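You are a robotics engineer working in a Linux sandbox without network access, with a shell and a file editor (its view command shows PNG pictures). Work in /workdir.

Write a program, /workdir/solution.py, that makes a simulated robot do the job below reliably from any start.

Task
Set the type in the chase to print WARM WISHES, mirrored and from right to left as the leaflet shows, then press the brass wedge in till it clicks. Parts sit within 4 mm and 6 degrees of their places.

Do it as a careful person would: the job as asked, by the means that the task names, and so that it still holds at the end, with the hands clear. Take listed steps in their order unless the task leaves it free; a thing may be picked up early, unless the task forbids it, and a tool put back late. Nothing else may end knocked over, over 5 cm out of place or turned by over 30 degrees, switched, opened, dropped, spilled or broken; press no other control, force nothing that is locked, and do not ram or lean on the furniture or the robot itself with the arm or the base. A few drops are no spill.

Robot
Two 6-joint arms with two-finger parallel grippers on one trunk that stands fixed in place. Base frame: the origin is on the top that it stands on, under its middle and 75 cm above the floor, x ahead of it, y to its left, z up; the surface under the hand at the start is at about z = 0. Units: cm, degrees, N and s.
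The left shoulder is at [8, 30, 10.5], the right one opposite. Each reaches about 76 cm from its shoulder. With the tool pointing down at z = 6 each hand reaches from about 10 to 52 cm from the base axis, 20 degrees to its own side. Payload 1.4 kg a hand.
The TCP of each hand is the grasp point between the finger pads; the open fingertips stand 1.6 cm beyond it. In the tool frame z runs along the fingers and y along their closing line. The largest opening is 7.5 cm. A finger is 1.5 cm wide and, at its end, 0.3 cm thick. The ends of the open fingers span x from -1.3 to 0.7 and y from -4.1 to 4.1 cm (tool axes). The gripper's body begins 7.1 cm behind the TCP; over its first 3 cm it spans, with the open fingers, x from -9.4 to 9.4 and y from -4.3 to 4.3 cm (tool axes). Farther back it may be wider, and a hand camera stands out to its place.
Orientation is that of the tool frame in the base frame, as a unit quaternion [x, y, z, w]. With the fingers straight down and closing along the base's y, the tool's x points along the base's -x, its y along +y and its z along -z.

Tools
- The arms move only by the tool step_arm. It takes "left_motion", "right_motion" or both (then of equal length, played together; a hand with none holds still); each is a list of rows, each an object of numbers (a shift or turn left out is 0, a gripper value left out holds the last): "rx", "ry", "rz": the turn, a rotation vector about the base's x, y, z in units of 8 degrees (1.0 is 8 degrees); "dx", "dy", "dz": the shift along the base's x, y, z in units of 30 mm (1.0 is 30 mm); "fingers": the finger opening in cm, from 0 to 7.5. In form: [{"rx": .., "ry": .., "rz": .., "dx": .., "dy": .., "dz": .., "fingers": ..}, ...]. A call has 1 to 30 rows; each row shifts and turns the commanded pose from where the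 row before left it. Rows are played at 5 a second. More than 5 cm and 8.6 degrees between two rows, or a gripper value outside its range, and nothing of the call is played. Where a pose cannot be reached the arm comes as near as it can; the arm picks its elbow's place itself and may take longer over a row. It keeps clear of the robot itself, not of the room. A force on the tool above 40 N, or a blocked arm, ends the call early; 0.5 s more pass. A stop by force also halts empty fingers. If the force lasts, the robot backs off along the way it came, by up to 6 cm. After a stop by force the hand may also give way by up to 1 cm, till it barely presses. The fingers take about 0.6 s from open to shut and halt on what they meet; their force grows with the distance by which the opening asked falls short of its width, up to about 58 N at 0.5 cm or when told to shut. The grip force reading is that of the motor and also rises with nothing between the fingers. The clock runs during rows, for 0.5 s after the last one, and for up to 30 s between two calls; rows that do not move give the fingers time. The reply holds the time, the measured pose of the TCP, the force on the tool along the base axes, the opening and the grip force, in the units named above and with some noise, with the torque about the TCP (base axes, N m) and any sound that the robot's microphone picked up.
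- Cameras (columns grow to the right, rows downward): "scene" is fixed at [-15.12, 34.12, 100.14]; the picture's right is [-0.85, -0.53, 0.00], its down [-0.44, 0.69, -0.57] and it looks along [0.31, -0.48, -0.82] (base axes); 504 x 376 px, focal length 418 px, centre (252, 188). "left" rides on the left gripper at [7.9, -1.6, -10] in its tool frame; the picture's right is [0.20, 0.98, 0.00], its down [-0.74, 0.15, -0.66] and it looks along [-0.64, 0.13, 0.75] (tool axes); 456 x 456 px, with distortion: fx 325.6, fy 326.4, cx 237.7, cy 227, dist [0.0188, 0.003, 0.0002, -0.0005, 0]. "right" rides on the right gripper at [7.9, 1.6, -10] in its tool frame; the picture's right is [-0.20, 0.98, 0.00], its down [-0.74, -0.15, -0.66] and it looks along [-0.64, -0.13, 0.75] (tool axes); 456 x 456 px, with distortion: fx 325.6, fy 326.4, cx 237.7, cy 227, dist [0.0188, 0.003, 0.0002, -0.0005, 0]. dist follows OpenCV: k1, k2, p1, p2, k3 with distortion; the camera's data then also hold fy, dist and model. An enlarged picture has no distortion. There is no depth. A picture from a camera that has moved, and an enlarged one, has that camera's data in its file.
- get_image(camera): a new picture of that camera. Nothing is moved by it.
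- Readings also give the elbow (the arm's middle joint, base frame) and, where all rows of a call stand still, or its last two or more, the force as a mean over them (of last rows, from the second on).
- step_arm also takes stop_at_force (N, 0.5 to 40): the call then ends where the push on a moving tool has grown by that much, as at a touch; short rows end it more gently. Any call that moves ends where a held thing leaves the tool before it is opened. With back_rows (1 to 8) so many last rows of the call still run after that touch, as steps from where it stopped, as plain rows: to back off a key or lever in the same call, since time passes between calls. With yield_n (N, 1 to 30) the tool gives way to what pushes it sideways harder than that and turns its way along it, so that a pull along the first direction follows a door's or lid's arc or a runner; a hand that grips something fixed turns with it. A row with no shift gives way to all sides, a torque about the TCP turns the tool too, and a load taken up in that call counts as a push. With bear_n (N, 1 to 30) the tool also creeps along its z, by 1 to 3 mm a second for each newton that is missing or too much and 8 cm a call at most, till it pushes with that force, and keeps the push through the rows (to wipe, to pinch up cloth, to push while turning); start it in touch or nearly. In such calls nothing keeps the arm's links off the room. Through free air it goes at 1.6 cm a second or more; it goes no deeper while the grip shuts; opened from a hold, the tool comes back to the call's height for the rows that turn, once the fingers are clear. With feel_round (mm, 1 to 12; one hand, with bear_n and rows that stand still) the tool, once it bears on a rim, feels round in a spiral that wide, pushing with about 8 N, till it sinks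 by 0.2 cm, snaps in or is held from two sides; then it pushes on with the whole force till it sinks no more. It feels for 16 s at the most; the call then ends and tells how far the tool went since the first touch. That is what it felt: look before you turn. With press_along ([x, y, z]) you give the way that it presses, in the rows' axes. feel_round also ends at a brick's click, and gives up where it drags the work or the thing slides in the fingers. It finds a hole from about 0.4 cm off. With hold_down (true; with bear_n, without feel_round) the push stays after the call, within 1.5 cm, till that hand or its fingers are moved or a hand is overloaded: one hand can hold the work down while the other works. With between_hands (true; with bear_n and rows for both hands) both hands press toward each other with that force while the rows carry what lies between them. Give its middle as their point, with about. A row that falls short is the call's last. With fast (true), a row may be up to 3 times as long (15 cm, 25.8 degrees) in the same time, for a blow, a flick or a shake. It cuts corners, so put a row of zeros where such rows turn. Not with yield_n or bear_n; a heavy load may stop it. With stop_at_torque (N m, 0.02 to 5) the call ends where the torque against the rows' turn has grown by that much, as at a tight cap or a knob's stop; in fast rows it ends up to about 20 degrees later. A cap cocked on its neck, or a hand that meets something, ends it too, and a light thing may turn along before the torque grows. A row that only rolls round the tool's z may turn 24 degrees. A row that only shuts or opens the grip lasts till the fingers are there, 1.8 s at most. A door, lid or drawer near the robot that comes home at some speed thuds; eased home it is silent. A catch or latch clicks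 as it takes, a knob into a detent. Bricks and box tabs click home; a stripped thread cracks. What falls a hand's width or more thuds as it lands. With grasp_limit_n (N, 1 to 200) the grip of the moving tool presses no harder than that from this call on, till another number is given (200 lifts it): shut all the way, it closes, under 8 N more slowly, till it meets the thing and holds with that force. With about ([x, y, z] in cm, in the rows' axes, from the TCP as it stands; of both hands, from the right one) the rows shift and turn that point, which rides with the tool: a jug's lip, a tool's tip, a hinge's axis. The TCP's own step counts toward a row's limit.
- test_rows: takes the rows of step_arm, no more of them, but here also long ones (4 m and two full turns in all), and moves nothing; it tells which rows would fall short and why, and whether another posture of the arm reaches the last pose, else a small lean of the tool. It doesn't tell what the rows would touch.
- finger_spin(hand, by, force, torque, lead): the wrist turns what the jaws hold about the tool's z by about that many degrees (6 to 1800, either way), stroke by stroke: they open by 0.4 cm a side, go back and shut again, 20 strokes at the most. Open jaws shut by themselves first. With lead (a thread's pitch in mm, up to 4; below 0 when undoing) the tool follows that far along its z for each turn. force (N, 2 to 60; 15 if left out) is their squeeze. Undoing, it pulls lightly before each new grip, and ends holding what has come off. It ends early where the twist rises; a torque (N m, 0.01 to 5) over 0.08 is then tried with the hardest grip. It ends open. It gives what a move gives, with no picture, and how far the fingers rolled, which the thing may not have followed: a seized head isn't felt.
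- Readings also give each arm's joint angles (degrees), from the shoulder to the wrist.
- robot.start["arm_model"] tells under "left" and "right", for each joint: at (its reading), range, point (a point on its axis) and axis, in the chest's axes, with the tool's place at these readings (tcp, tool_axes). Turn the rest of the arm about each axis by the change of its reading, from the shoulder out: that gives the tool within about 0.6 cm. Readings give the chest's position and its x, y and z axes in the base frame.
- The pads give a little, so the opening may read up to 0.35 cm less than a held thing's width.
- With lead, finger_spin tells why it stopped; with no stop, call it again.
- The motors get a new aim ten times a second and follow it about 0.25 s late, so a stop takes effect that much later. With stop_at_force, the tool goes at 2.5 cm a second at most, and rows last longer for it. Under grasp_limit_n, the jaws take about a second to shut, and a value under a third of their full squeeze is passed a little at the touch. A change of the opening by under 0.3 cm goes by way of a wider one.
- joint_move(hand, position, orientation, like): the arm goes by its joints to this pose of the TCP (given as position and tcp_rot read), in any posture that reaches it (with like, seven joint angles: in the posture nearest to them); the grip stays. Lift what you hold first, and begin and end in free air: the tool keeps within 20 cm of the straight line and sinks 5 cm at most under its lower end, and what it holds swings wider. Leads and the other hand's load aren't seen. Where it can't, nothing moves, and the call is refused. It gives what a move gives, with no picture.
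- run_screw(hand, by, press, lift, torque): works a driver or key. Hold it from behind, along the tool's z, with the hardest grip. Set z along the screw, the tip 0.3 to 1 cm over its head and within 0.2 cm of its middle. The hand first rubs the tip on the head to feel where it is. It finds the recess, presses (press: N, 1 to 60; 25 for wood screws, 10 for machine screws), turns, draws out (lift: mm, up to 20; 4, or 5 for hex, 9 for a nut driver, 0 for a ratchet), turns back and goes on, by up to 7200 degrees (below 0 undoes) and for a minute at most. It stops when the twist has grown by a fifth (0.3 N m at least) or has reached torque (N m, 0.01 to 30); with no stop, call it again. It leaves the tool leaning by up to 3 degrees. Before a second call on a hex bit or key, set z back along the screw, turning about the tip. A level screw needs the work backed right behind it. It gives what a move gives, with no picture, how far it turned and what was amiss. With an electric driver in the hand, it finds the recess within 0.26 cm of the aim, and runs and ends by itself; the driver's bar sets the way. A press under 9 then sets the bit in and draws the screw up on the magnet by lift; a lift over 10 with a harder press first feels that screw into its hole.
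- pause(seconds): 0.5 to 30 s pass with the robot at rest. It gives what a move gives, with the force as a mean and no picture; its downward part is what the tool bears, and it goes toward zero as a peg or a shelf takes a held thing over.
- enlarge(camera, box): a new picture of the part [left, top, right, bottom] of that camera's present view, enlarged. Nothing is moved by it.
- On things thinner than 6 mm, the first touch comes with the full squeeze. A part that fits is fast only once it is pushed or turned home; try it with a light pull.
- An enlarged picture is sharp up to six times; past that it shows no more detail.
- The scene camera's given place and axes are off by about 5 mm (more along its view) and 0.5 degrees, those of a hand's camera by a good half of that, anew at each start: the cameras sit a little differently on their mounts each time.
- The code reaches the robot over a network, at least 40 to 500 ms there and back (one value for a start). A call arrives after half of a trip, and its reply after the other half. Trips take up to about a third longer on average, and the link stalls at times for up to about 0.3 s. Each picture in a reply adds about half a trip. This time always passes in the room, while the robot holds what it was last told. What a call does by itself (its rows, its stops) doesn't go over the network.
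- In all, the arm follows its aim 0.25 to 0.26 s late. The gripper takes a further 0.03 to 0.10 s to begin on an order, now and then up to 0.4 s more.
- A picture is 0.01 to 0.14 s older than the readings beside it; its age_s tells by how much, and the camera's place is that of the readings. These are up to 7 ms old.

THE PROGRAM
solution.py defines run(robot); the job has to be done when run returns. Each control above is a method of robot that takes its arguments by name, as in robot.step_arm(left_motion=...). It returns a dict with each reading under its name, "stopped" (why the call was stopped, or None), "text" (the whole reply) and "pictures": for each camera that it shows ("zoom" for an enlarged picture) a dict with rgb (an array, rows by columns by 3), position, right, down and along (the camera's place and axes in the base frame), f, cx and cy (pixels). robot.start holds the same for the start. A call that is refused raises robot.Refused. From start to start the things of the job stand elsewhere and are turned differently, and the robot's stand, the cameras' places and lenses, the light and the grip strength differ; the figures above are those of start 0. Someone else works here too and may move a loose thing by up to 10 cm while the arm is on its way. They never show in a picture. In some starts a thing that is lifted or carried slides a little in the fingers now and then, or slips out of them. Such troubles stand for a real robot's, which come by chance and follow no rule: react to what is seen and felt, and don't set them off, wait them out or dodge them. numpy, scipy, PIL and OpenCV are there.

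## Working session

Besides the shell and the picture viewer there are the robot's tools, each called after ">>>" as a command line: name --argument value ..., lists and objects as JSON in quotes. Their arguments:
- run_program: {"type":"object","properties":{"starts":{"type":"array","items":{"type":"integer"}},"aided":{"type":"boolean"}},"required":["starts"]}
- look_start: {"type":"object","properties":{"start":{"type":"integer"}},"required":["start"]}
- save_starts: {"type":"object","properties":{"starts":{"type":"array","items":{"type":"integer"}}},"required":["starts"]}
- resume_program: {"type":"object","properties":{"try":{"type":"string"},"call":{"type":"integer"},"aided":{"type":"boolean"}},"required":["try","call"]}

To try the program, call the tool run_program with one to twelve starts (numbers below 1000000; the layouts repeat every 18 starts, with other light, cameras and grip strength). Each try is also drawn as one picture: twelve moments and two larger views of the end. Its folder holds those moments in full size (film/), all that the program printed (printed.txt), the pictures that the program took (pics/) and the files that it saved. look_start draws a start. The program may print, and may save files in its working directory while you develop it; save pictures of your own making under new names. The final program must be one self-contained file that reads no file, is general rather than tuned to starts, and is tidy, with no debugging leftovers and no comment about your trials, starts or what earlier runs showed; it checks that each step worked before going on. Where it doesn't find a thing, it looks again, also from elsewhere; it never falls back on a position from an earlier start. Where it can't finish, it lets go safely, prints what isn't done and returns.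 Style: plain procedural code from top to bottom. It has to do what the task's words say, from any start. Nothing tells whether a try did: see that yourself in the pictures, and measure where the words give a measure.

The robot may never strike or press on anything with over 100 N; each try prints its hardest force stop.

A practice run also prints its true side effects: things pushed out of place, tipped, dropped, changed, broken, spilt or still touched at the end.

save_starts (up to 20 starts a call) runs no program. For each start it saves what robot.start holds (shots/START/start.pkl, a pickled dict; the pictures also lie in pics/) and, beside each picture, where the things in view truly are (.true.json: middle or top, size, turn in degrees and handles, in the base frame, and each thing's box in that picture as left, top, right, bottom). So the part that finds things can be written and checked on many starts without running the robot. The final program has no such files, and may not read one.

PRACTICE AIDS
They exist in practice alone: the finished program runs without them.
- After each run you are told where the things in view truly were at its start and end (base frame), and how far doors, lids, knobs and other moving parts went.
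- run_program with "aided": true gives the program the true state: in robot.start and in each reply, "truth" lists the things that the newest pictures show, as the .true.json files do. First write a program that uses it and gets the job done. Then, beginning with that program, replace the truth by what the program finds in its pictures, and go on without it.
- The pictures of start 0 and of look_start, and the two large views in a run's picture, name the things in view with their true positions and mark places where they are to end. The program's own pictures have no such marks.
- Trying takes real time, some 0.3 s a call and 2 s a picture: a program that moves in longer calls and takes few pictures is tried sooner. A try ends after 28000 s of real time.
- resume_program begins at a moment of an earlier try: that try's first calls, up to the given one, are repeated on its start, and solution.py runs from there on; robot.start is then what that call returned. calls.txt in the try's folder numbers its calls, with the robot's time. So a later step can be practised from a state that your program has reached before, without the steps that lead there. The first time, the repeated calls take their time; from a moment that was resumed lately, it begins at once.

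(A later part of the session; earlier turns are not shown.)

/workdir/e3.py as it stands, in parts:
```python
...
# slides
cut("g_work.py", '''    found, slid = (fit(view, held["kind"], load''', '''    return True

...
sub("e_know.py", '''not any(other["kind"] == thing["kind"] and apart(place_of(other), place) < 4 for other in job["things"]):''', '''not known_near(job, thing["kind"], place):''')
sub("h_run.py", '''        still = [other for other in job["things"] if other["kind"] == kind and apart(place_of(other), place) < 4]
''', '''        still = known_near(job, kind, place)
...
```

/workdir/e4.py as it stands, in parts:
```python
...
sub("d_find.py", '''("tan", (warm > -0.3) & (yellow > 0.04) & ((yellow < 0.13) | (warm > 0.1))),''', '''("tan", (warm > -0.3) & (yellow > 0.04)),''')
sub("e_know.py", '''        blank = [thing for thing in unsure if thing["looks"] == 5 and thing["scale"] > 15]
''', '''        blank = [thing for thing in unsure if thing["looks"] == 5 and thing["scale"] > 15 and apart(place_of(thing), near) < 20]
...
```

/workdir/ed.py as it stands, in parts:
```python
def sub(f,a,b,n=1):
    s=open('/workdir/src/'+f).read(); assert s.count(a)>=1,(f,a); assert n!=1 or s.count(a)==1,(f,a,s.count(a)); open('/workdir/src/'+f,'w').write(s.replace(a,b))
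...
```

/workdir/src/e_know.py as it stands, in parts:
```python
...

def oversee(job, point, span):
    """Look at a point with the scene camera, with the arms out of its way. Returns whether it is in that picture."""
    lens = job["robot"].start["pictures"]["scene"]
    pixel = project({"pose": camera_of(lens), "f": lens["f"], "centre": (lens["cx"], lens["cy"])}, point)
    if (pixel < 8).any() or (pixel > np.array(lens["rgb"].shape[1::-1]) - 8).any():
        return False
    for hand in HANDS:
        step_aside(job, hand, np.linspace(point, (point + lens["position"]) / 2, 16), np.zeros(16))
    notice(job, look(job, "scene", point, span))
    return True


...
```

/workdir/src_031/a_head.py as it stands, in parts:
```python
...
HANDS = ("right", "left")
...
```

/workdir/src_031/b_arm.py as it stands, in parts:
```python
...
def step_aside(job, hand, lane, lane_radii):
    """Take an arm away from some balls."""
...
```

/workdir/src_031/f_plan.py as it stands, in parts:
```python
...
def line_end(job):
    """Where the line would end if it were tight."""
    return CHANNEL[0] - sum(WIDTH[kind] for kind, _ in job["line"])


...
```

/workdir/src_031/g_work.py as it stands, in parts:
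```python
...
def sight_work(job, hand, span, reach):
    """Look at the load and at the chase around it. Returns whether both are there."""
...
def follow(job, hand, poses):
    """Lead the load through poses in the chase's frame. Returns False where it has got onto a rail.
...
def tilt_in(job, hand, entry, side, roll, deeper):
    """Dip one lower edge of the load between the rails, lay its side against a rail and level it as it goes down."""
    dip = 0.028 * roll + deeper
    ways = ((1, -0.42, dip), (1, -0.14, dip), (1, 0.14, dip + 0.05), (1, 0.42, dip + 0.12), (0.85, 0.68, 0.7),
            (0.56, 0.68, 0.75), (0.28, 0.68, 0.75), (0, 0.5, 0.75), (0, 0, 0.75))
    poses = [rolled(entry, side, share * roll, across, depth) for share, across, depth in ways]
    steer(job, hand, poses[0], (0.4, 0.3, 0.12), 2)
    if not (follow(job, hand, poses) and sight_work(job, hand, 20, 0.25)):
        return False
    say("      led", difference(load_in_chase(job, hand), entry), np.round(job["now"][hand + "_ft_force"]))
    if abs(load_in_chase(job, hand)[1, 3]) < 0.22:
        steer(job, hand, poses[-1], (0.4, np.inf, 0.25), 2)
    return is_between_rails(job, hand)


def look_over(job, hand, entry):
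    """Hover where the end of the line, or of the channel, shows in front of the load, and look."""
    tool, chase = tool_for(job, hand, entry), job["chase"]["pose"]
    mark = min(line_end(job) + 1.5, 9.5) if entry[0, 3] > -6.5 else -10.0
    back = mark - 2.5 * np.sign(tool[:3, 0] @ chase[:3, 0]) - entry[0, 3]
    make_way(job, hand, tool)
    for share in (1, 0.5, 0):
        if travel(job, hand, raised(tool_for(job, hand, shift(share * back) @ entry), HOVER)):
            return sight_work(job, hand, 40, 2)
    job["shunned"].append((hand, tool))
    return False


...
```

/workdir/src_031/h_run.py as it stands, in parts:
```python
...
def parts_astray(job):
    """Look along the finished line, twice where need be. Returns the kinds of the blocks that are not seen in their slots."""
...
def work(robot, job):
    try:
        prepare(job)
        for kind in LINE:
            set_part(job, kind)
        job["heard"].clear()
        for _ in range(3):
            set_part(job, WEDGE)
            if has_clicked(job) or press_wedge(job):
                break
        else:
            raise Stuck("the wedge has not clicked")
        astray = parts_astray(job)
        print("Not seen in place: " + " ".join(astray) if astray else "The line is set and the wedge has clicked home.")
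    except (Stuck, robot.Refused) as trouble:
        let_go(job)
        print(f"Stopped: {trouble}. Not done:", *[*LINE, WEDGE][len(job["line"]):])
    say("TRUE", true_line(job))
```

```bash
cd /workdir && cat ed.py | head -30 && cat src/dev.py && cat prog.py && cat sm.sh && python ov.py 032_start136 "[55,63,122]" 3
```

```text
def sub(f,a,b,n=1):
    s=open('/workdir/src/'+f).read(); assert s.count(a)>=1,(f,a); assert n!=1 or s.count(a)==1,(f,a,s.count(a)); open('/workdir/src/'+f,'w').write(s.replace(a,b))
def cut(f,start,end,new):
    s=open('/workdir/src/'+f).read(); i=s.index(start); j=s.index(end,i+1) if end else len(s); open('/workdir/src/'+f,'w').write(s[:i]+new+s[j:])

# ======== development only
import pickle, time, traceback, sys
np.set_printoptions(precision=2, suppress=True, linewidth=200)
LOG = []
T0 = time.time()
OUT = open('out.txt', 'w')
def say(*a): print(*a, file=OUT, flush=True)
class Spy:
    def __init__(s, r): s.r = r; s.start = r.start; s.Refused = r.Refused; s.n = 0; s.last = r.start; s.truth = r.start.get('truth')
    def __getattr__(s, name):
        def call(**k):
            if s.n > 1500 or time.time() - T0 > 3300: raise TimeoutError('dev cap')
            out = getattr(s.r, name)(**k); s.n += 1
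            if out.get('pictures'): s.truth = out.get('truth')
            if 'clock' in out and 'right_position' in out: s.last = out
            LOG.append(dict(n=s.n, call=name, args=k, out=out, read={a: b for a, b in s.last.items() if a != 'pictures'}))
            if out.get('stopped') or name != 'test_rows' and any(w in out['text'] for w in ('reach', 'heard', 'short')):
                say('   #', s.n, name, out.get('stopped'), [l for l in out['text'].split('\n') if any(w in l for w in ('reach', 'heard', 'short'))])
            return out
        return call
def dump(robot, **k):
    for l in LOG:
        for p in (l['out'].get('pictures') or {}).values(): p['rgb'] = cv2.imencode('.jpg', p['rgb'], [cv2.IMWRITE_JPEG_QUALITY, 96, cv2.IMWRITE_JPEG_SAMPLING_FACTOR, cv2.IMWRITE_JPEG_SAMPLING_FACTOR_444])[1]
    pickle.dump(dict(start=robot.start, log=LOG, fits=FITS, lines=LINES, **k), open('log.pkl', 'wb'))
def truth(job, name=None):
    t = job['robot'].truth or []
    t = t['things'] if isinstance(t, dict) else t
    return [x for x in t if name is None or name in x['name']]
def kind_of(name):
    if name.startswith('letter'): return name.split()[1].upper()
    return {'snowflake block':'*','brass wedge':WEDGE,'type chase':CHASE}.get(name)
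def true_line(job):
    c = truth(job, 'chase')
    if not c: return 'no truth'
    c = c[0]; inv = inverse(shift(*c['centre']) @ spin(Z, c['yaw']) @ shift(z=-0.9)); out = f"chase {c['centre']} {c['yaw']}: "
    for x in truth(job):
        p = carry(inv, np.array(x['centre'])); k = kind_of(x['name'])
        if k and k != CHASE and abs(p[0]) < 13 and abs(p[1]) < 4: out += f" {k}({p[0]:.1f},{p[1]:.1f},{p[2]:.1f},y{(x['yaw']-c['yaw']+180)%360-180:.0f},t{x['tilt']})"
    return out
FITS = []
_fit = fit
def fit(view, kind, pose, spread, axes, others=(), faint=0.04):
    r = _fit(view, kind, pose, spread, axes, others, faint)
    if sys._getframe(1).f_code.co_name.startswith(('sight','seat')) or sys._getframe(2).f_code.co_name.startswith('sight'):
        inv = inverse(view['pose'])
        FITS.append(dict(n=max(l['n'] for l in LOG if l['out'].get('pictures')), kind=kind, cam=view['pose'], prior=pose, spread=spread, axes=axes, others=others, res=r and {k: v for k, v in r.items() if k != 'view'}))
    return r
def f2(found, keys=('sight','body','ink','score')): return found and ' '.join('%s %.2f' % (k, found[k]) for k in keys)
_set_line = set_line
LINES = []
def set_line(job, line): LINES.append((len(LOG), line)); _set_line(job, line)

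def true_turn(job, kind, pose):
    c=[x for x in truth(job) if kind_of(x['name'])==kind and apart(np.array(x['centre']),pose[:3,3])<2.5]
    return c and 'true %d tilt %s'%((c[0]['yaw']-heading(pose)+90)%360-90, c[0]['tilt'])
def run(robot):
    robot=Spy(robot); t0=time.time(); job=new_job(robot)
    try: work(robot,job)
    except Exception as e: say(traceback.format_exc()); print('CRASH',repr(e))
    dump(robot,job={k:v for k,v in job.items() if k not in('robot',)}); print(round(time.time()-t0))
for d in runs/$1*; do echo "${d#runs/}:"; grep -E "=====|DROP|MISSED|TRUE|failed|#|Stuck:|Error|no |SLIP|PRESS|unsure|search|hidden|LINE" $d/out.txt | awk '/TRUE/{l=$0;next} /=====/{printf "%s%s%s%s ", $2,substr($4,1,1),$5,($0~/True/?"":">put"); next} /search/{printf "s";next} /unsure/{printf "u"; next} /MISSED/{printf "MISS ";next} /no plan/{printf "NOPLAN ";next} /the other arm/{printf "o";next} /robot.s body/{printf "b";next} /hover failed/{printf "HOVER ";next} /pick failed/{printf "PICK ";next} /set failed/{printf "SET ";next} /heard: snap/&&/#/{printf "SNAP ";next} {gsub(/ +/," "); printf "{%s} ", substr($0,1,110)}END{print ""; gsub(/,y0|,t0|,2\.0|,-?0\.[01]/,"",l); print l}' | cut -c1-900; done
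```

View /workdir/pics/a.png

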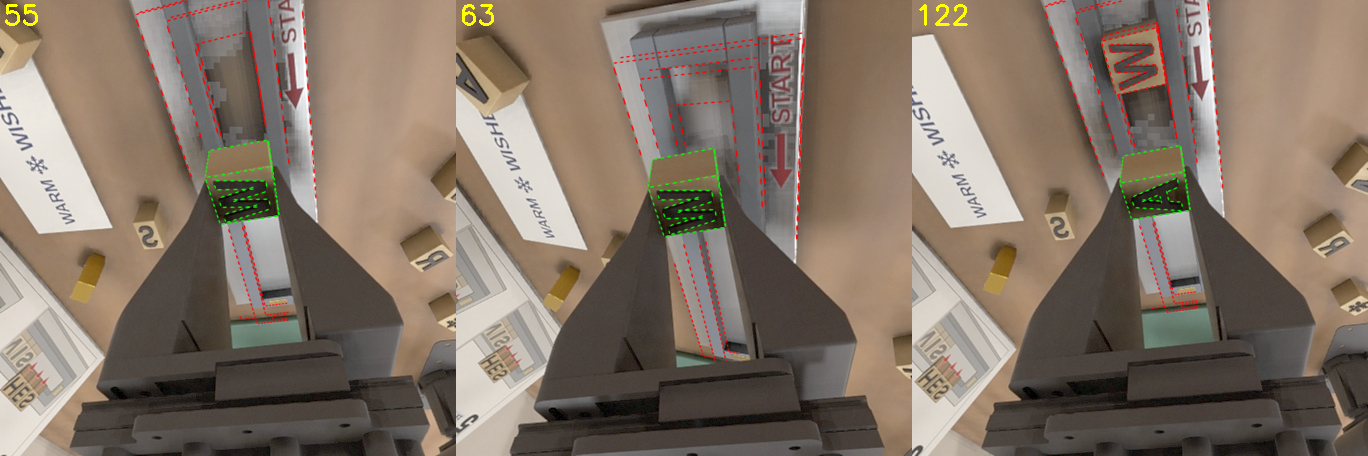

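```bash
cd /workdir && awk '/===== W/{c++} c==1' runs/032_start136/out.txt | head -40 | cut -c1-170; grep -n "def line_end" -A22 src/f_plan.py; grep -n "^HOVER\|HOVER," src/*.py | head -3
```

```text
===== W 17 right -31  cam 1.0 face 0 [ 30.96 -39.46   1.21] (array([18.5, -6.5]), 0) 40
   sight W sight 1.00 body 0.88 ink 0.83 like 0.85 score 13.74 tan 0.58 brass 0.00 [ 0.07 -0.07  0.18 -1.13  0.46 -0.18]
   sight W sight 1.00 body 0.88 ink 0.81 like 0.84 score 13.70 tan 0.58 brass 0.00 [ 0.03  0.13 -0.04 -0.35  0.61  0.07]
   at [-0.02  0.06  0.01 -0.03 -0.05 -0.01]
   closed 2.5 53.3
   load sight 0.73 body 0.84 ink 0.81 score 9.15 [-0.01  0.02 -0.04 -0.44  1.34 -0.15] False
   put [ 0.09 -0.13 -0.45 -0.75 -0.09  0.32] [-1. -2.  5.]
80:def line_end(job):
81-    """Where the line would end if it were tight."""
82-    return CHANNEL[0] - sum(WIDTH[kind] for kind, _ in job["line"])
83-
84-
85-def next_slot(job, kind):
86-    """Where the next part goes, in the chase's frame."""
87-    return shift(line_end(job) - WIDTH[kind] / 2 - EASE[len(job["line"])], 0, FLOOR)
88-
89-
90-def entry_of(kind, slot):
91-    """Where a part goes down between the rails: clear of the part before it and of the far end."""
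92-    behind = slot[0, 3] - WIDTH[kind] / 2 + CHANNEL[0]
93-    return shift(0.08 if kind == WEDGE else -min(1.2, behind / 2)) @ slot
94-
95-
96-def line_grips(job, kind):
97-    """The grips with which a part can be set into its slot, each with its hand, its slot and its cost."""
98-    slot, options = next_slot(job, kind), [grip for grip in grips_on(kind, 0) if grip["for_line"]]
99-    pose, grips = job["chase"]["pose"] @ entry_of(kind, slot), []
100-    tools = np.array([pose @ inverse(grip["in_hand"]) for grip in options])
101-    for hand in HANDS:
102-        costs = reach_cost(job, hand, tools, DEPTH + 0.8, obstacles(job, pose[:3, 3]), 0.35)
src/f_plan.py:6:HOVER, SPREAD = 6.0, 1.7
```

```bash
cd /workdir && awk '/===== W/{c++} c==2' runs/032_start136/out.txt | head -32 | cut -c1-170; sed -n 96,135p src/f_plan.py
```

```text
===== W 39 right 0  cam 1.0 face 0 [18.36 -6.38  1.62] True 70
   sight W sight 1.00 body 0.90 ink 0.84 like 0.87 score 14.19 tan 0.66 brass 0.00 [ 0.04  0.13 -0.08  0.74  0.13 -0.06]
   sight W sight 1.00 body 0.85 ink 0.78 like 0.87 score 12.25 tan 0.67 brass 0.00 [ 0.08 -0.06  0.01  0.06  0.12 -0.2 ]
   at [ 0.02  0.14  0.16  0.39 -0.18 -0.25]
   closed 2.52 52.6
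   load sight 0.80 body 0.78 ink 0.74 score 8.09 [-0.    0.02 -0.1  -1.02  1.19  0.07] False
   chase 2 sight 0.52 body 0.64 ink 0.00 score 15.99 [ 0.33 -0.02  1.02 -0.11  1.44 -0.11]
   rolls [34.13 16.88 45.98 21.76 42.18] [0.08 0.64 0.59 0.68 0.63] [1.92 1.76 2.05 1.89]
      steer [ -0.12  -0.46   1.13 -17.2   -0.63   0.36] [2. 2. 1.]
      steer [ 0.04  0.13 -0.11 -0.47  0.18  0.32] [4. 3. 1.]
   load sight 0.81 body 0.80 ink 0.71 score 7.96 [-0.05 -0.   -0.06 -0.43  0.53  0.03] False
   chase 0.25 sight 0.55 body 0.60 ink 0.00 score 14.04 [ 0.23  0.08  0.1  -0.14 -0.04 -0.02]
      steer [-0.24  0.03  0.9   0.27  0.85  0.58] [4. 3. 1.]
      steer [ 0.05 -0.05  0.24  0.6   0.29 -0.08] [0. 1. 2.]
      steer [ 0.05  0.03  1.07  0.6   0.29 -0.08] [0. 1. 2.]
      steer [-0.09  0.05  0.09  0.18  0.2  -0.01] [-1.  1.  1.]
      follow 0.47 [-0.09  0.05  0.09  0.18  0.2  -0.01] [-1.  1.  1.]
      follow 0.27 [ 0.02  0.13 -0.08  0.02  0.05 -0.04] [0. 1. 0.]
      follow 0.09 [ 0.    0.23 -0.11  0.09 -0.19 -0.08] [1. 0. 0.]
      follow 0.07 [-0.05  0.49  0.02  0.59  0.14 -0.11] [2. 3. 0.]
      follow 0.01 [-0.06  0.69  0.28  1.98 -0.16 -0.23] [-0. -0. -0.]
      follow 0.05 [-0.05  0.73  0.04  1.96  0.12 -0.21] [-3. -3. -2.]
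      follow -0.02 [ 0.01  0.66 -0.12  1.69  0.33 -0.29] [-2. -4. -1.]
      follow -0.08 [ 0.09  0.42 -0.19  1.1   0.05  0.02] [-2. -2. -0.]
   load sight 0.81 body 0.78 ink 0.76 score 8.46 [-0.06 -0.01 -0.1  -0.57 -0.26 -0.39] False
   chase 0.25 sight 0.37 body 0.55 ink 0.00 score 3.54 [-0.54 -0.01  0.03 -0.01  0.07 -0.03]
      led [0.75 0.05 0.15 0.24 0.37 0.31] [-2. -1. -1.]
      steer [ 0.75  0.05 -0.1   0.24  0.37  0.31] [-2. -1. -1.]
      steer [ 0.1  -0.04  0.04 -0.35 -0.34  0.47] [-2. -2. -1.]
      steer [-1.1  -0.04 -0.01 -0.35 -0.34  0.47] [-2. -2. -1.]
      steer [-0.22  0.   -0.14 -0.25  0.06 -0.26] [1. 4. 0.]
      steer [-0.14  0.02  0.01  0.08  0.21 -0.09] [-0. -0. -0.]
def line_grips(job, kind):
    """The grips with which a part can be set into its slot, each with its hand, its slot and its cost."""
    slot, options = next_slot(job, kind), [grip for grip in grips_on(kind, 0) if grip["for_line"]]
    pose, grips = job["chase"]["pose"] @ entry_of(kind, slot), []
    tools = np.array([pose @ inverse(grip["in_hand"]) for grip in options])
    for hand in HANDS:
        costs = reach_cost(job, hand, tools, DEPTH + 0.8, obstacles(job, pose[:3, 3]), 0.35)
        grips += [{**grip, "hand": hand, "slot": slot, "cost": grip["cost"] + cost + max(0, abs(grip["lean"]) - 26) / 1.2}
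                  for grip, cost in zip(options, costs) if cost < np.inf]
    if kind in EITHER_WAY:
        grips += [{**grip, "in_hand": grip["in_hand"] @ spin(Z, 180), "slot": slot @ spin(Z, 180)} for grip in grips]
    return grips


def any_grips(kind, face):
    return [{**grip, "hand": hand} for hand in HANDS for grip in grips_on(kind, face)]


def loose_grips(job, kind, pose, boxes):
    """The best few grips from above that are not square to a thing, for one that lies askew or close to a wall."""
    yaw, lean, roll, higher = np.array(list(product(range(0, 360, 12), LEANS, (0, 18, -18, 30, -30), (-0.6, -0.1, 0.4)))).T
    tools, size = spin(Z, yaw) @ spin(Y, 180 - lean) @ spin(X, roll), SHAPES[kind]["size"]
    across, slope = np.abs(tools[:, :3, 1] @ pose[:3, :3]), np.abs(tools[:, 2, 1])
    widths = np.ceil(across @ size * 2) / 2 - 0.9
    finger, middle = carry(tools, FINGER_EDGE), middle_of(kind, pose)
    tips = np.maximum(middle[2] + higher, 0.3 + slope * (widths + SPREAD) / 2)
    tools[:, :3, 3] = (middle - finger[:, 1:4:2].mean(1)) * (X + Y) + (tips - finger[..., 2].min(1))[:, None] * Z
    overlap = middle[2] + np.abs(pose[2, :3]) @ size / 2 - tips - slope * size[across.argmax(1)] / 2
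    own = 5 + np.degrees(np.arccos(across.max(1).clip(0, 1))) / 6 + np.abs(lean) / 20 + 3 * np.clip(1.5 - overlap, 0, 2)
    grips = []
    for hand, width in product(HANDS, np.unique(widths)):
        alike = np.flatnonzero((widths == width) & (overlap > 0.45))
        costs = own[alike] + reach_cost(job, hand, tools[alike], width + SPREAD, boxes)
        grips += [(cost, {"kind": kind, "hand": hand, "in_hand": inverse(tools[index]) @ pose, "width": width,
                          "lean": lean[index], "flipped": None, "loose": True, "cost": own[index]})
                  for cost, index in zip(costs, alike) if cost < np.inf]
    return [grip for _, grip in sorted(grips, key=lambda item: item[0])[:8]]


def grip_costs(job, grips, poses, boxes):
```

```bash
cd /workdir && python - <<'E'
from ed import *
sub("g_work.py", '''    mark = min(line_end(job) + 1.5, 9.5) if entry[0, 3] > -6.5 else -10.0
    back = mark - 2.5 * np.sign(tool[:3, 0] @ chase[:3, 0]) - entry[0, 3]
''', '''    side = np.sign(tool[:3, 0] @ chase[:3, 0])
    mark = np.select([entry[0, 3] > 6, entry[0, 3] > -6.5], [11 + 1.5 * side, line_end(job) + 1.5], -10.0)
    back = mark - 2.5 * side - entry[0, 3]
''')
sub("g_work.py", '''    if not (follow(job, hand, poses) and sight_work(job, hand, 20, 0.25)):
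        return False
''', '''    if not follow(job, hand, poses):
        return False
    sight_work(job, hand, 20, 0.25)
''')
sub("e_know.py", '''def oversee(job, point, span):''', '''def uncover(job, point):
    """Take the arms out of the scene camera's line of sight to a point."""
    eye = job["robot"].start["pictures"]["scene"]["position"]
    for hand in HANDS:
        step_aside(job, hand, np.linspace(point, (point + eye) / 2, 16), np.zeros(16))


def oversee(job, point, span):''')
sub("e_know.py", '''    for hand in HANDS:
        step_aside(job, hand, np.linspace(point, (point + lens["position"]) / 2, 16), np.zeros(16))
    notice''', '''    uncover(job, point)
    notice''')
sub("h_run.py", '''        astray = parts_astray(job)
''', '''        astray = parts_astray(job)
        uncover(job, job["chase"]["pose"][:3, 3])
''')
E
sh mk.sh && python fin.py && cat src/c_view.py && sed -n 1,150p src/b_arm.py
```

```text
2083 lines; longest 138 ; over 125: 19
# ---------------------------------------------------------------- pictures

def project(view, points):
    local = (np.asarray(points) - view["pose"][:3, 3]) @ view["pose"][:3, :3]
    return np.clip(local[..., :2] / np.maximum(local[..., 2:], 0.01) * view["f"] + view["centre"], -9999, 9999)


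def sample(view, layer, points):
    """A layer of the picture where a grid of points appears in it; 0 outside the picture."""
    return cv2.remap(view[layer], project(view, points).astype(np.float32), None, cv2.INTER_LINEAR)


def eye_of(view):
    return view["pose"][:3, 3]


def scale_at(view, point):
    """Pixels to the cm."""
    return view["f"] / max((point - eye_of(view)) @ view["pose"][:3, 2], 1.0)


def finger_corners(width, side):
    profile = ((0.75, TIP + 0.15, 0.4), (-0.8, TIP + 0.15, 0.4), (0.8, -5.5, 2.6), (-9.4, -5.5, 2.6))
    return np.array([(x, side * (width / 2 + y), z) for x, z, thick in profile for y in (-0.08, thick)])


def tool_in(job, view):
    """The true pose of the tool whose camera took a picture."""
    return view["pose"] @ inverse(job[view["camera"]]["lens"])


def clear_of_robot(job, view, fingers=(1, -1)):
    """A layer that is 0 where the robot is in the picture and 1 elsewhere."""
    clear = np.ones(view["tone"].shape[:2], np.float32)
    balls = [MAST_BALLS]
    for hand in HANDS:
        balls.append(np.column_stack(balls_now(job, hand))[:10 if hand == view["camera"] else None])
        if hand == view["camera"]:
            palm = np.array(list(product((1.2, -9.4), (-6.5, 6.5), (-6.7, -7))))
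            for corners in [palm] + [finger_corners(opening(job, hand), side) for side in fingers]:
                pixels = project(view, carry(tool_in(job, view), corners))
                cv2.fillConvexPoly(clear, cv2.convexHull(pixels.astype(np.int32)), 0)
    for ball in np.vstack(balls):
        if (ball[:3] - eye_of(view)) @ view["pose"][:3, 2] > ball[3]:
            middle = project(view, ball[:3]).astype(int).tolist()
            cv2.circle(clear, middle, int(ball[3] * scale_at(view, ball[:3])), 0, -1)
    return clear


def placed_camera(job, view):
    """Where the camera truly was for a picture, as far as the arm's errors are known by now."""
    if view["camera"] == "scene":
        return view["read"]
    arm = job[view["camera"]]
    return correction(arm, view["joints"]) @ view["read"] @ inverse(arm["given_lens"]) @ arm["lens"]


def view_of(job, camera, picture):
    """A picture with its camera's data. Its tone holds the log of red, and how warm and how yellow each pixel is."""
    logs = cv2.GaussianBlur(np.log(picture["rgb"].astype(np.float32) + 12), (0, 0), 0.8)
    view = {"camera": camera, "read": camera_of(picture), "f": picture["f"],
            "centre": np.array([picture["cx"], picture["cy"]]) - 0.5,
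            "joints": None if camera == "scene" else read_joints(job, camera),
            "tone": logs @ np.float32([[1, 1, -0.6], [0, 0, 1], [0, -1, -0.4]])}
    view["pose"] = placed_camera(job, view)
    view["clear"] = clear_of_robot(job, view)
    return view


def look(job, camera, point=None, span=None):
    """Take a picture without distortion: the whole view, or one that is span cm wide around a point."""
    lens = job["robot"].start["pictures"][camera]
    size = np.array(lens["rgb"].shape[1::-1])
    middle, half = size / 2, size / 2
    if point is not None:
        pose = camera_of(lens) if camera == "scene" else true_pose(job, camera) @ job[camera]["lens"]
        whole = {"pose": pose, "f": lens["f"], "centre": (lens["cx"], lens["cy"])}
        half = half * np.clip(span * scale_at(whole, point) / size.min(), 1 / 6, 1)
        middle = np.clip(project(whole, point), half, size - half)
    box = np.r_[middle - half, middle + half].astype(int).tolist()
    return view_of(job, camera, job["robot"].enlarge(camera=camera, box=box)["pictures"]["zoom"])


def viewpoints(job, hand, point, distance, slant=15.0, toward=None):
    """Tool poses that have point in the free half of the hand's picture, with their costs, best first.

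    The camera should be about this far away, look this many degrees off the vertical, and look along toward.
    """
    arm = job[hand]
    yaw, lean, ahead, stretch = np.array(list(product(
        range(0, 360, 20), (-25, -12, 0, 15, 30, 45), (20, 32), (0.8, 1, 1.25, 1.6)))).T
    poses = spin(Z, yaw) @ spin(Y, 180 - lean)
    sight = (poses @ arm["lens"] @ spin(X, 41 - ahead))[:, :3, 2]
    eyes = point - sight * (distance * stretch)[:, None]
    poses[:, :3, 3] = eyes - poses[:, :3, :3] @ arm["lens"][:3, 3]
    joints, spare = joints_for(arm, poses)
    cost = (np.abs(np.degrees(np.arccos(-sight[:, 2])) - slant) / 15 + 4 * np.abs(np.log(stretch))
            + np.abs(joints - true_joints(job, hand)).max(1) / 120 + np.abs(lean) / 60)
    if toward is not None:
        cost += 3 * (1 - unit(sight[:, :2]) @ toward[:2])
    good = np.flatnonzero(spare > 4)
    if len(good):
        rays = point + np.linspace(0.1, 0.8, 8)[:, None] * (eyes[good] - point)[:, None]
        own, radii = outline(arm, joints[good], WIDE_OPEN)
        hidden = np.minimum(gap_between(rays, np.zeros(8), own[:, :10], radii[:10]),
                            gap_between(rays, np.zeros(8), MAST_BALLS[:, :3], MAST_BALLS[:, 3]))
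        gaps = cruise_gap(job, hand, joints[good], False)
        cost[good] += np.clip(2 - hidden, 0, 4) * 2 + np.clip(3.5 - gaps, 0, 4) / 4
        good = good[gaps > 1.2]
    return [(cost[index], hand, poses[index]) for index in good[np.argsort(cost[good])]]


def aim(job, hands, point, distance, **wishes):
    """Bring one of these hands' cameras to bear on a point. Returns that hand, or None."""
    options = [option for hand in hands for option in viewpoints(job, hand, point, distance, **wishes)[:3]]
    for _, hand, pose in sorted(options, key=lambda option: option[0]):
        make_way(job, hand, pose)
        if travel(job, hand, pose, None if job[hand]["held"] else WIDE_OPEN):
            return hand
    return None


# ---------------------------------------------------------------- the arms

def arm_from(start, hand):
    """An arm's joints and its outline as balls, both in the posture of the start."""
    model, chest = start["arm_model"][hand], np.array(start["chest position"])
    used = [j for j, (low, high) in enumerate(model["range"]) if high > low]
    points, axes = np.array(model["point"])[used] + chest, unit(np.array(model["axis"])[used])
    tool = frame(np.array(model["tool_axes"]).T, model["tcp"] + chest)
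    tool[:3, :3] = Rotation.from_matrix(tool[:3, :3]).as_matrix()
    wrist = carry(tool, PALM_BALLS[-1, :3])
    motor = wrist + 6.4 * unit(points[4] - wrist)
    balls = [(0, points[0] * [1, 1, 0] + 3 * Z, 4.2), (0, points[1], 4.2)]
    balls += [(1, points[1] + t * (points[2] - points[1]), r) for t, r in ((.25, 3.6), (.5, 3.6), (.75, 4), (1, 5.5))]
    balls += [(2, points[2] + t * (points[3] - points[2]), 4.5) for t in (.25, .5, .75, 1)]
    balls += [(3, motor, 4.4), (3, (motor + points[3]) / 2, 4.0)]
    lens = inverse(pose_in(start, hand)) @ camera_of(start["pictures"][hand])
    palm = np.vstack([PALM_BALLS, np.r_[lens[:3, 3] + [0.8, 0, -0.9], 1.8], np.r_[lens[:3, 3] * [0.5, 0.7, 1.1], 1.2]])
    return {"used": used, "at": np.array(model["at"])[used], "range": np.array(model["range"])[used],
            "points": points, "axes": axes, "tool": tool, "balls": balls, "palm": palm,
            "slack": np.zeros(6), "given_lens": lens, "lens": lens, "held": None}


def links(arm, joints):
    """How far each link has moved from the posture of the start."""
    moved, chain = np.eye(4), []
    for j in range(6):
        turn = spin(arm["axes"][j], joints[..., j] - arm["at"][j])
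        turn[..., :3, 3] = arm["points"][j] - turn[..., :3, :3] @ arm["points"][j]
        moved = moved @ turn
        chain.append(moved)
    return chain


def tool_at(arm, joints):
    return links(arm, joints)[5] @ arm["tool"]


def joints_for(arm, poses):
    """The joint angles for tool poses, and how many degrees they stay inside their ranges (-1: no reach)."""
    poses = np.asarray(poses).reshape(-1, 4, 4)
    on_roll = arm["points"][5] + np.outer([0, 15], arm["axes"][5])
    goal = carry(poses @ inverse(arm["tool"]), on_roll)
    reach, rest = goal[:, 0] - arm["points"][0], on_roll[0] - arm["points"][0]
    joints = np.tile(arm["at"], (len(poses), 1))
    swing = np.arctan2(reach[:, 1], reach[:, 0]) - np.arctan2(rest[1], rest[0])
    joints[:, 0] += np.degrees(swing) * arm["axes"][0, 2]
    for _ in range(16):
        chain = links(arm, joints)
        here = carry(chain[4], on_roll)
        miss = (goal - here).reshape(-1, 6, 1)
        lever = np.stack([np.cross((chain[j][:, :3, :3] @ arm["axes"][j])[:, None],
                                   here - carry(chain[j], arm["points"][j:j + 1])).reshape(-1, 6)
                          for j in range(5)], axis=1)
        step = np.degrees(np.linalg.solve(lever @ lever.swapaxes(1, 2) + 0.3 * np.eye(5), lever @ miss)[..., 0])
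        joints[:, :5] += step / np.maximum(1, np.abs(step).max(1, keepdims=True) / 20)
    tools = tool_at(arm, joints)
    along = np.sign(arm["axes"][5] @ arm["tool"][:3, 2])
    roll = np.arctan2((poses[:, :3, 0] * tools[:, :3, 1]).sum(1), (poses[:, :3, 0] * tools[:, :3, 0]).sum(1))
    joints[:, 5] = (joints[:, 5] + along * np.degrees(roll) + 180) % 360 - 180
    read = joints - arm["slack"]
    spare = np.minimum(read - arm["range"][:, 0], arm["range"][:, 1] - read).min(1)
    return joints, np.where(np.abs(miss).max((1, 2)) < 0.03, spare, -1.0)


def pose_in(reply, hand):
    return frame(Rotation.from_quat(reply[hand + "_tcp_rot"]).as_matrix(), reply[hand + "_position"])


def camera_of(picture):
    axes = np.array([picture["right"], picture["down"], picture["along"]]).T
    return frame(Rotation.from_matrix(axes).as_matrix(), picture["position"])


def other_hand(hand):
    return HANDS[hand == "right"]


def read_pose(job, hand):
    return pose_in(job["now"], hand)


def read_joints(job, hand):
    return np.array(job["now"][hand + "_joint angles"])[job[hand]["used"]]


def true_joints(job, hand):
    return read_joints(job, hand) + job[hand]["slack"]


def correction(arm, joints):
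    """What takes the tool's pose as read at these joint readings to its true pose."""
    return tool_at(arm, joints + arm["slack"]) @ inverse(tool_at(arm, joints))


def true_pose(job, hand):
    return correction(job[hand], read_joints(job, hand)) @ read_pose(job, hand)


def opening(job, hand):
    return job["now"][hand + "_gripper_width"]


def is_holding(job, hand):
    held = job[hand]["held"]
    return held is not None and -0.4 < opening(job, hand) - held["width"] < 0.15


# ---------------------------------------------------------------- room to move

def hand_balls(arm, width):
    return np.vstack([arm["palm"]] + [(FINGER_BALLS + [0, width / 2, 0, 0]) * [1, side, 1, 1] for side in (1, -1)])


def outline(arm, joints, width, load=None):
    """Centres and radii of the balls that cover an arm, its fingers and, as the last ones, its load."""
    chain = links(arm, np.atleast_2d(joints))
    hand = np.vstack([hand_balls(arm, width)] + ([] if load is None else [np.r_[carry(load, 1.2 * Z), 1.5]]))
    centres = [carry(chain[link], centre[None]) for link, centre, _ in arm["balls"]]
    centres.append(carry(chain[5] @ arm["tool"], hand[:, :3]))
    return np.concatenate(centres, axis=1), np.r_[[ball[2] for ball in arm["balls"]], hand[:, 3]]


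def gap_between(centres, radii, others, other_radii):
    squares = ((centres ** 2).sum(-1)[..., None] + (others ** 2).sum(-1)[..., None, :]
               - 2 * centres @ np.swapaxes(others, -1, -2))
    return (np.sqrt(np.maximum(squares, 0)) - radii[:, None] - other_radii).min((-1, -2))


def on_map(grid, points):
    cell = np.clip(np.rint((points[..., :2] - CELLS[0, 0, :2]) / PITCH).astype(int), 0, np.array(CORE.shape) - 1)
    return grid[cell[..., 0], cell[..., 1]]


def wall_gap(job, points):
    """How far points are from the walls, the leaflets (they lean back) and all that has not been seen yet."""
    return on_map(job["room"], points - points[..., 2:] * LEAFLET_LEAN * X)


def balls_now(job, hand):
    centres, radii = outline(job[hand], true_joints(job, hand), opening(job, hand))
    return centres[0], radii


def room_gap(job, hand, joints, width, load=None, other_arm=True):
    """The least distance from the arm to walls and leaflets, and to the robot itself as its readings have it."""
    arm, other = job[hand], other_hand(hand)
    (true, radii), (read, _) = (outline(arm, joints - slack, width, load) for slack in (0, arm["slack"]))
    others, other_radii = outline(job[other], read_joints(job, other), opening(job, other))
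    count = len(other_radii) if other_arm else 3
    own = radii[10:] + 0.6 * (np.arange(10, len(radii)) == CAMERA_BALL)
```

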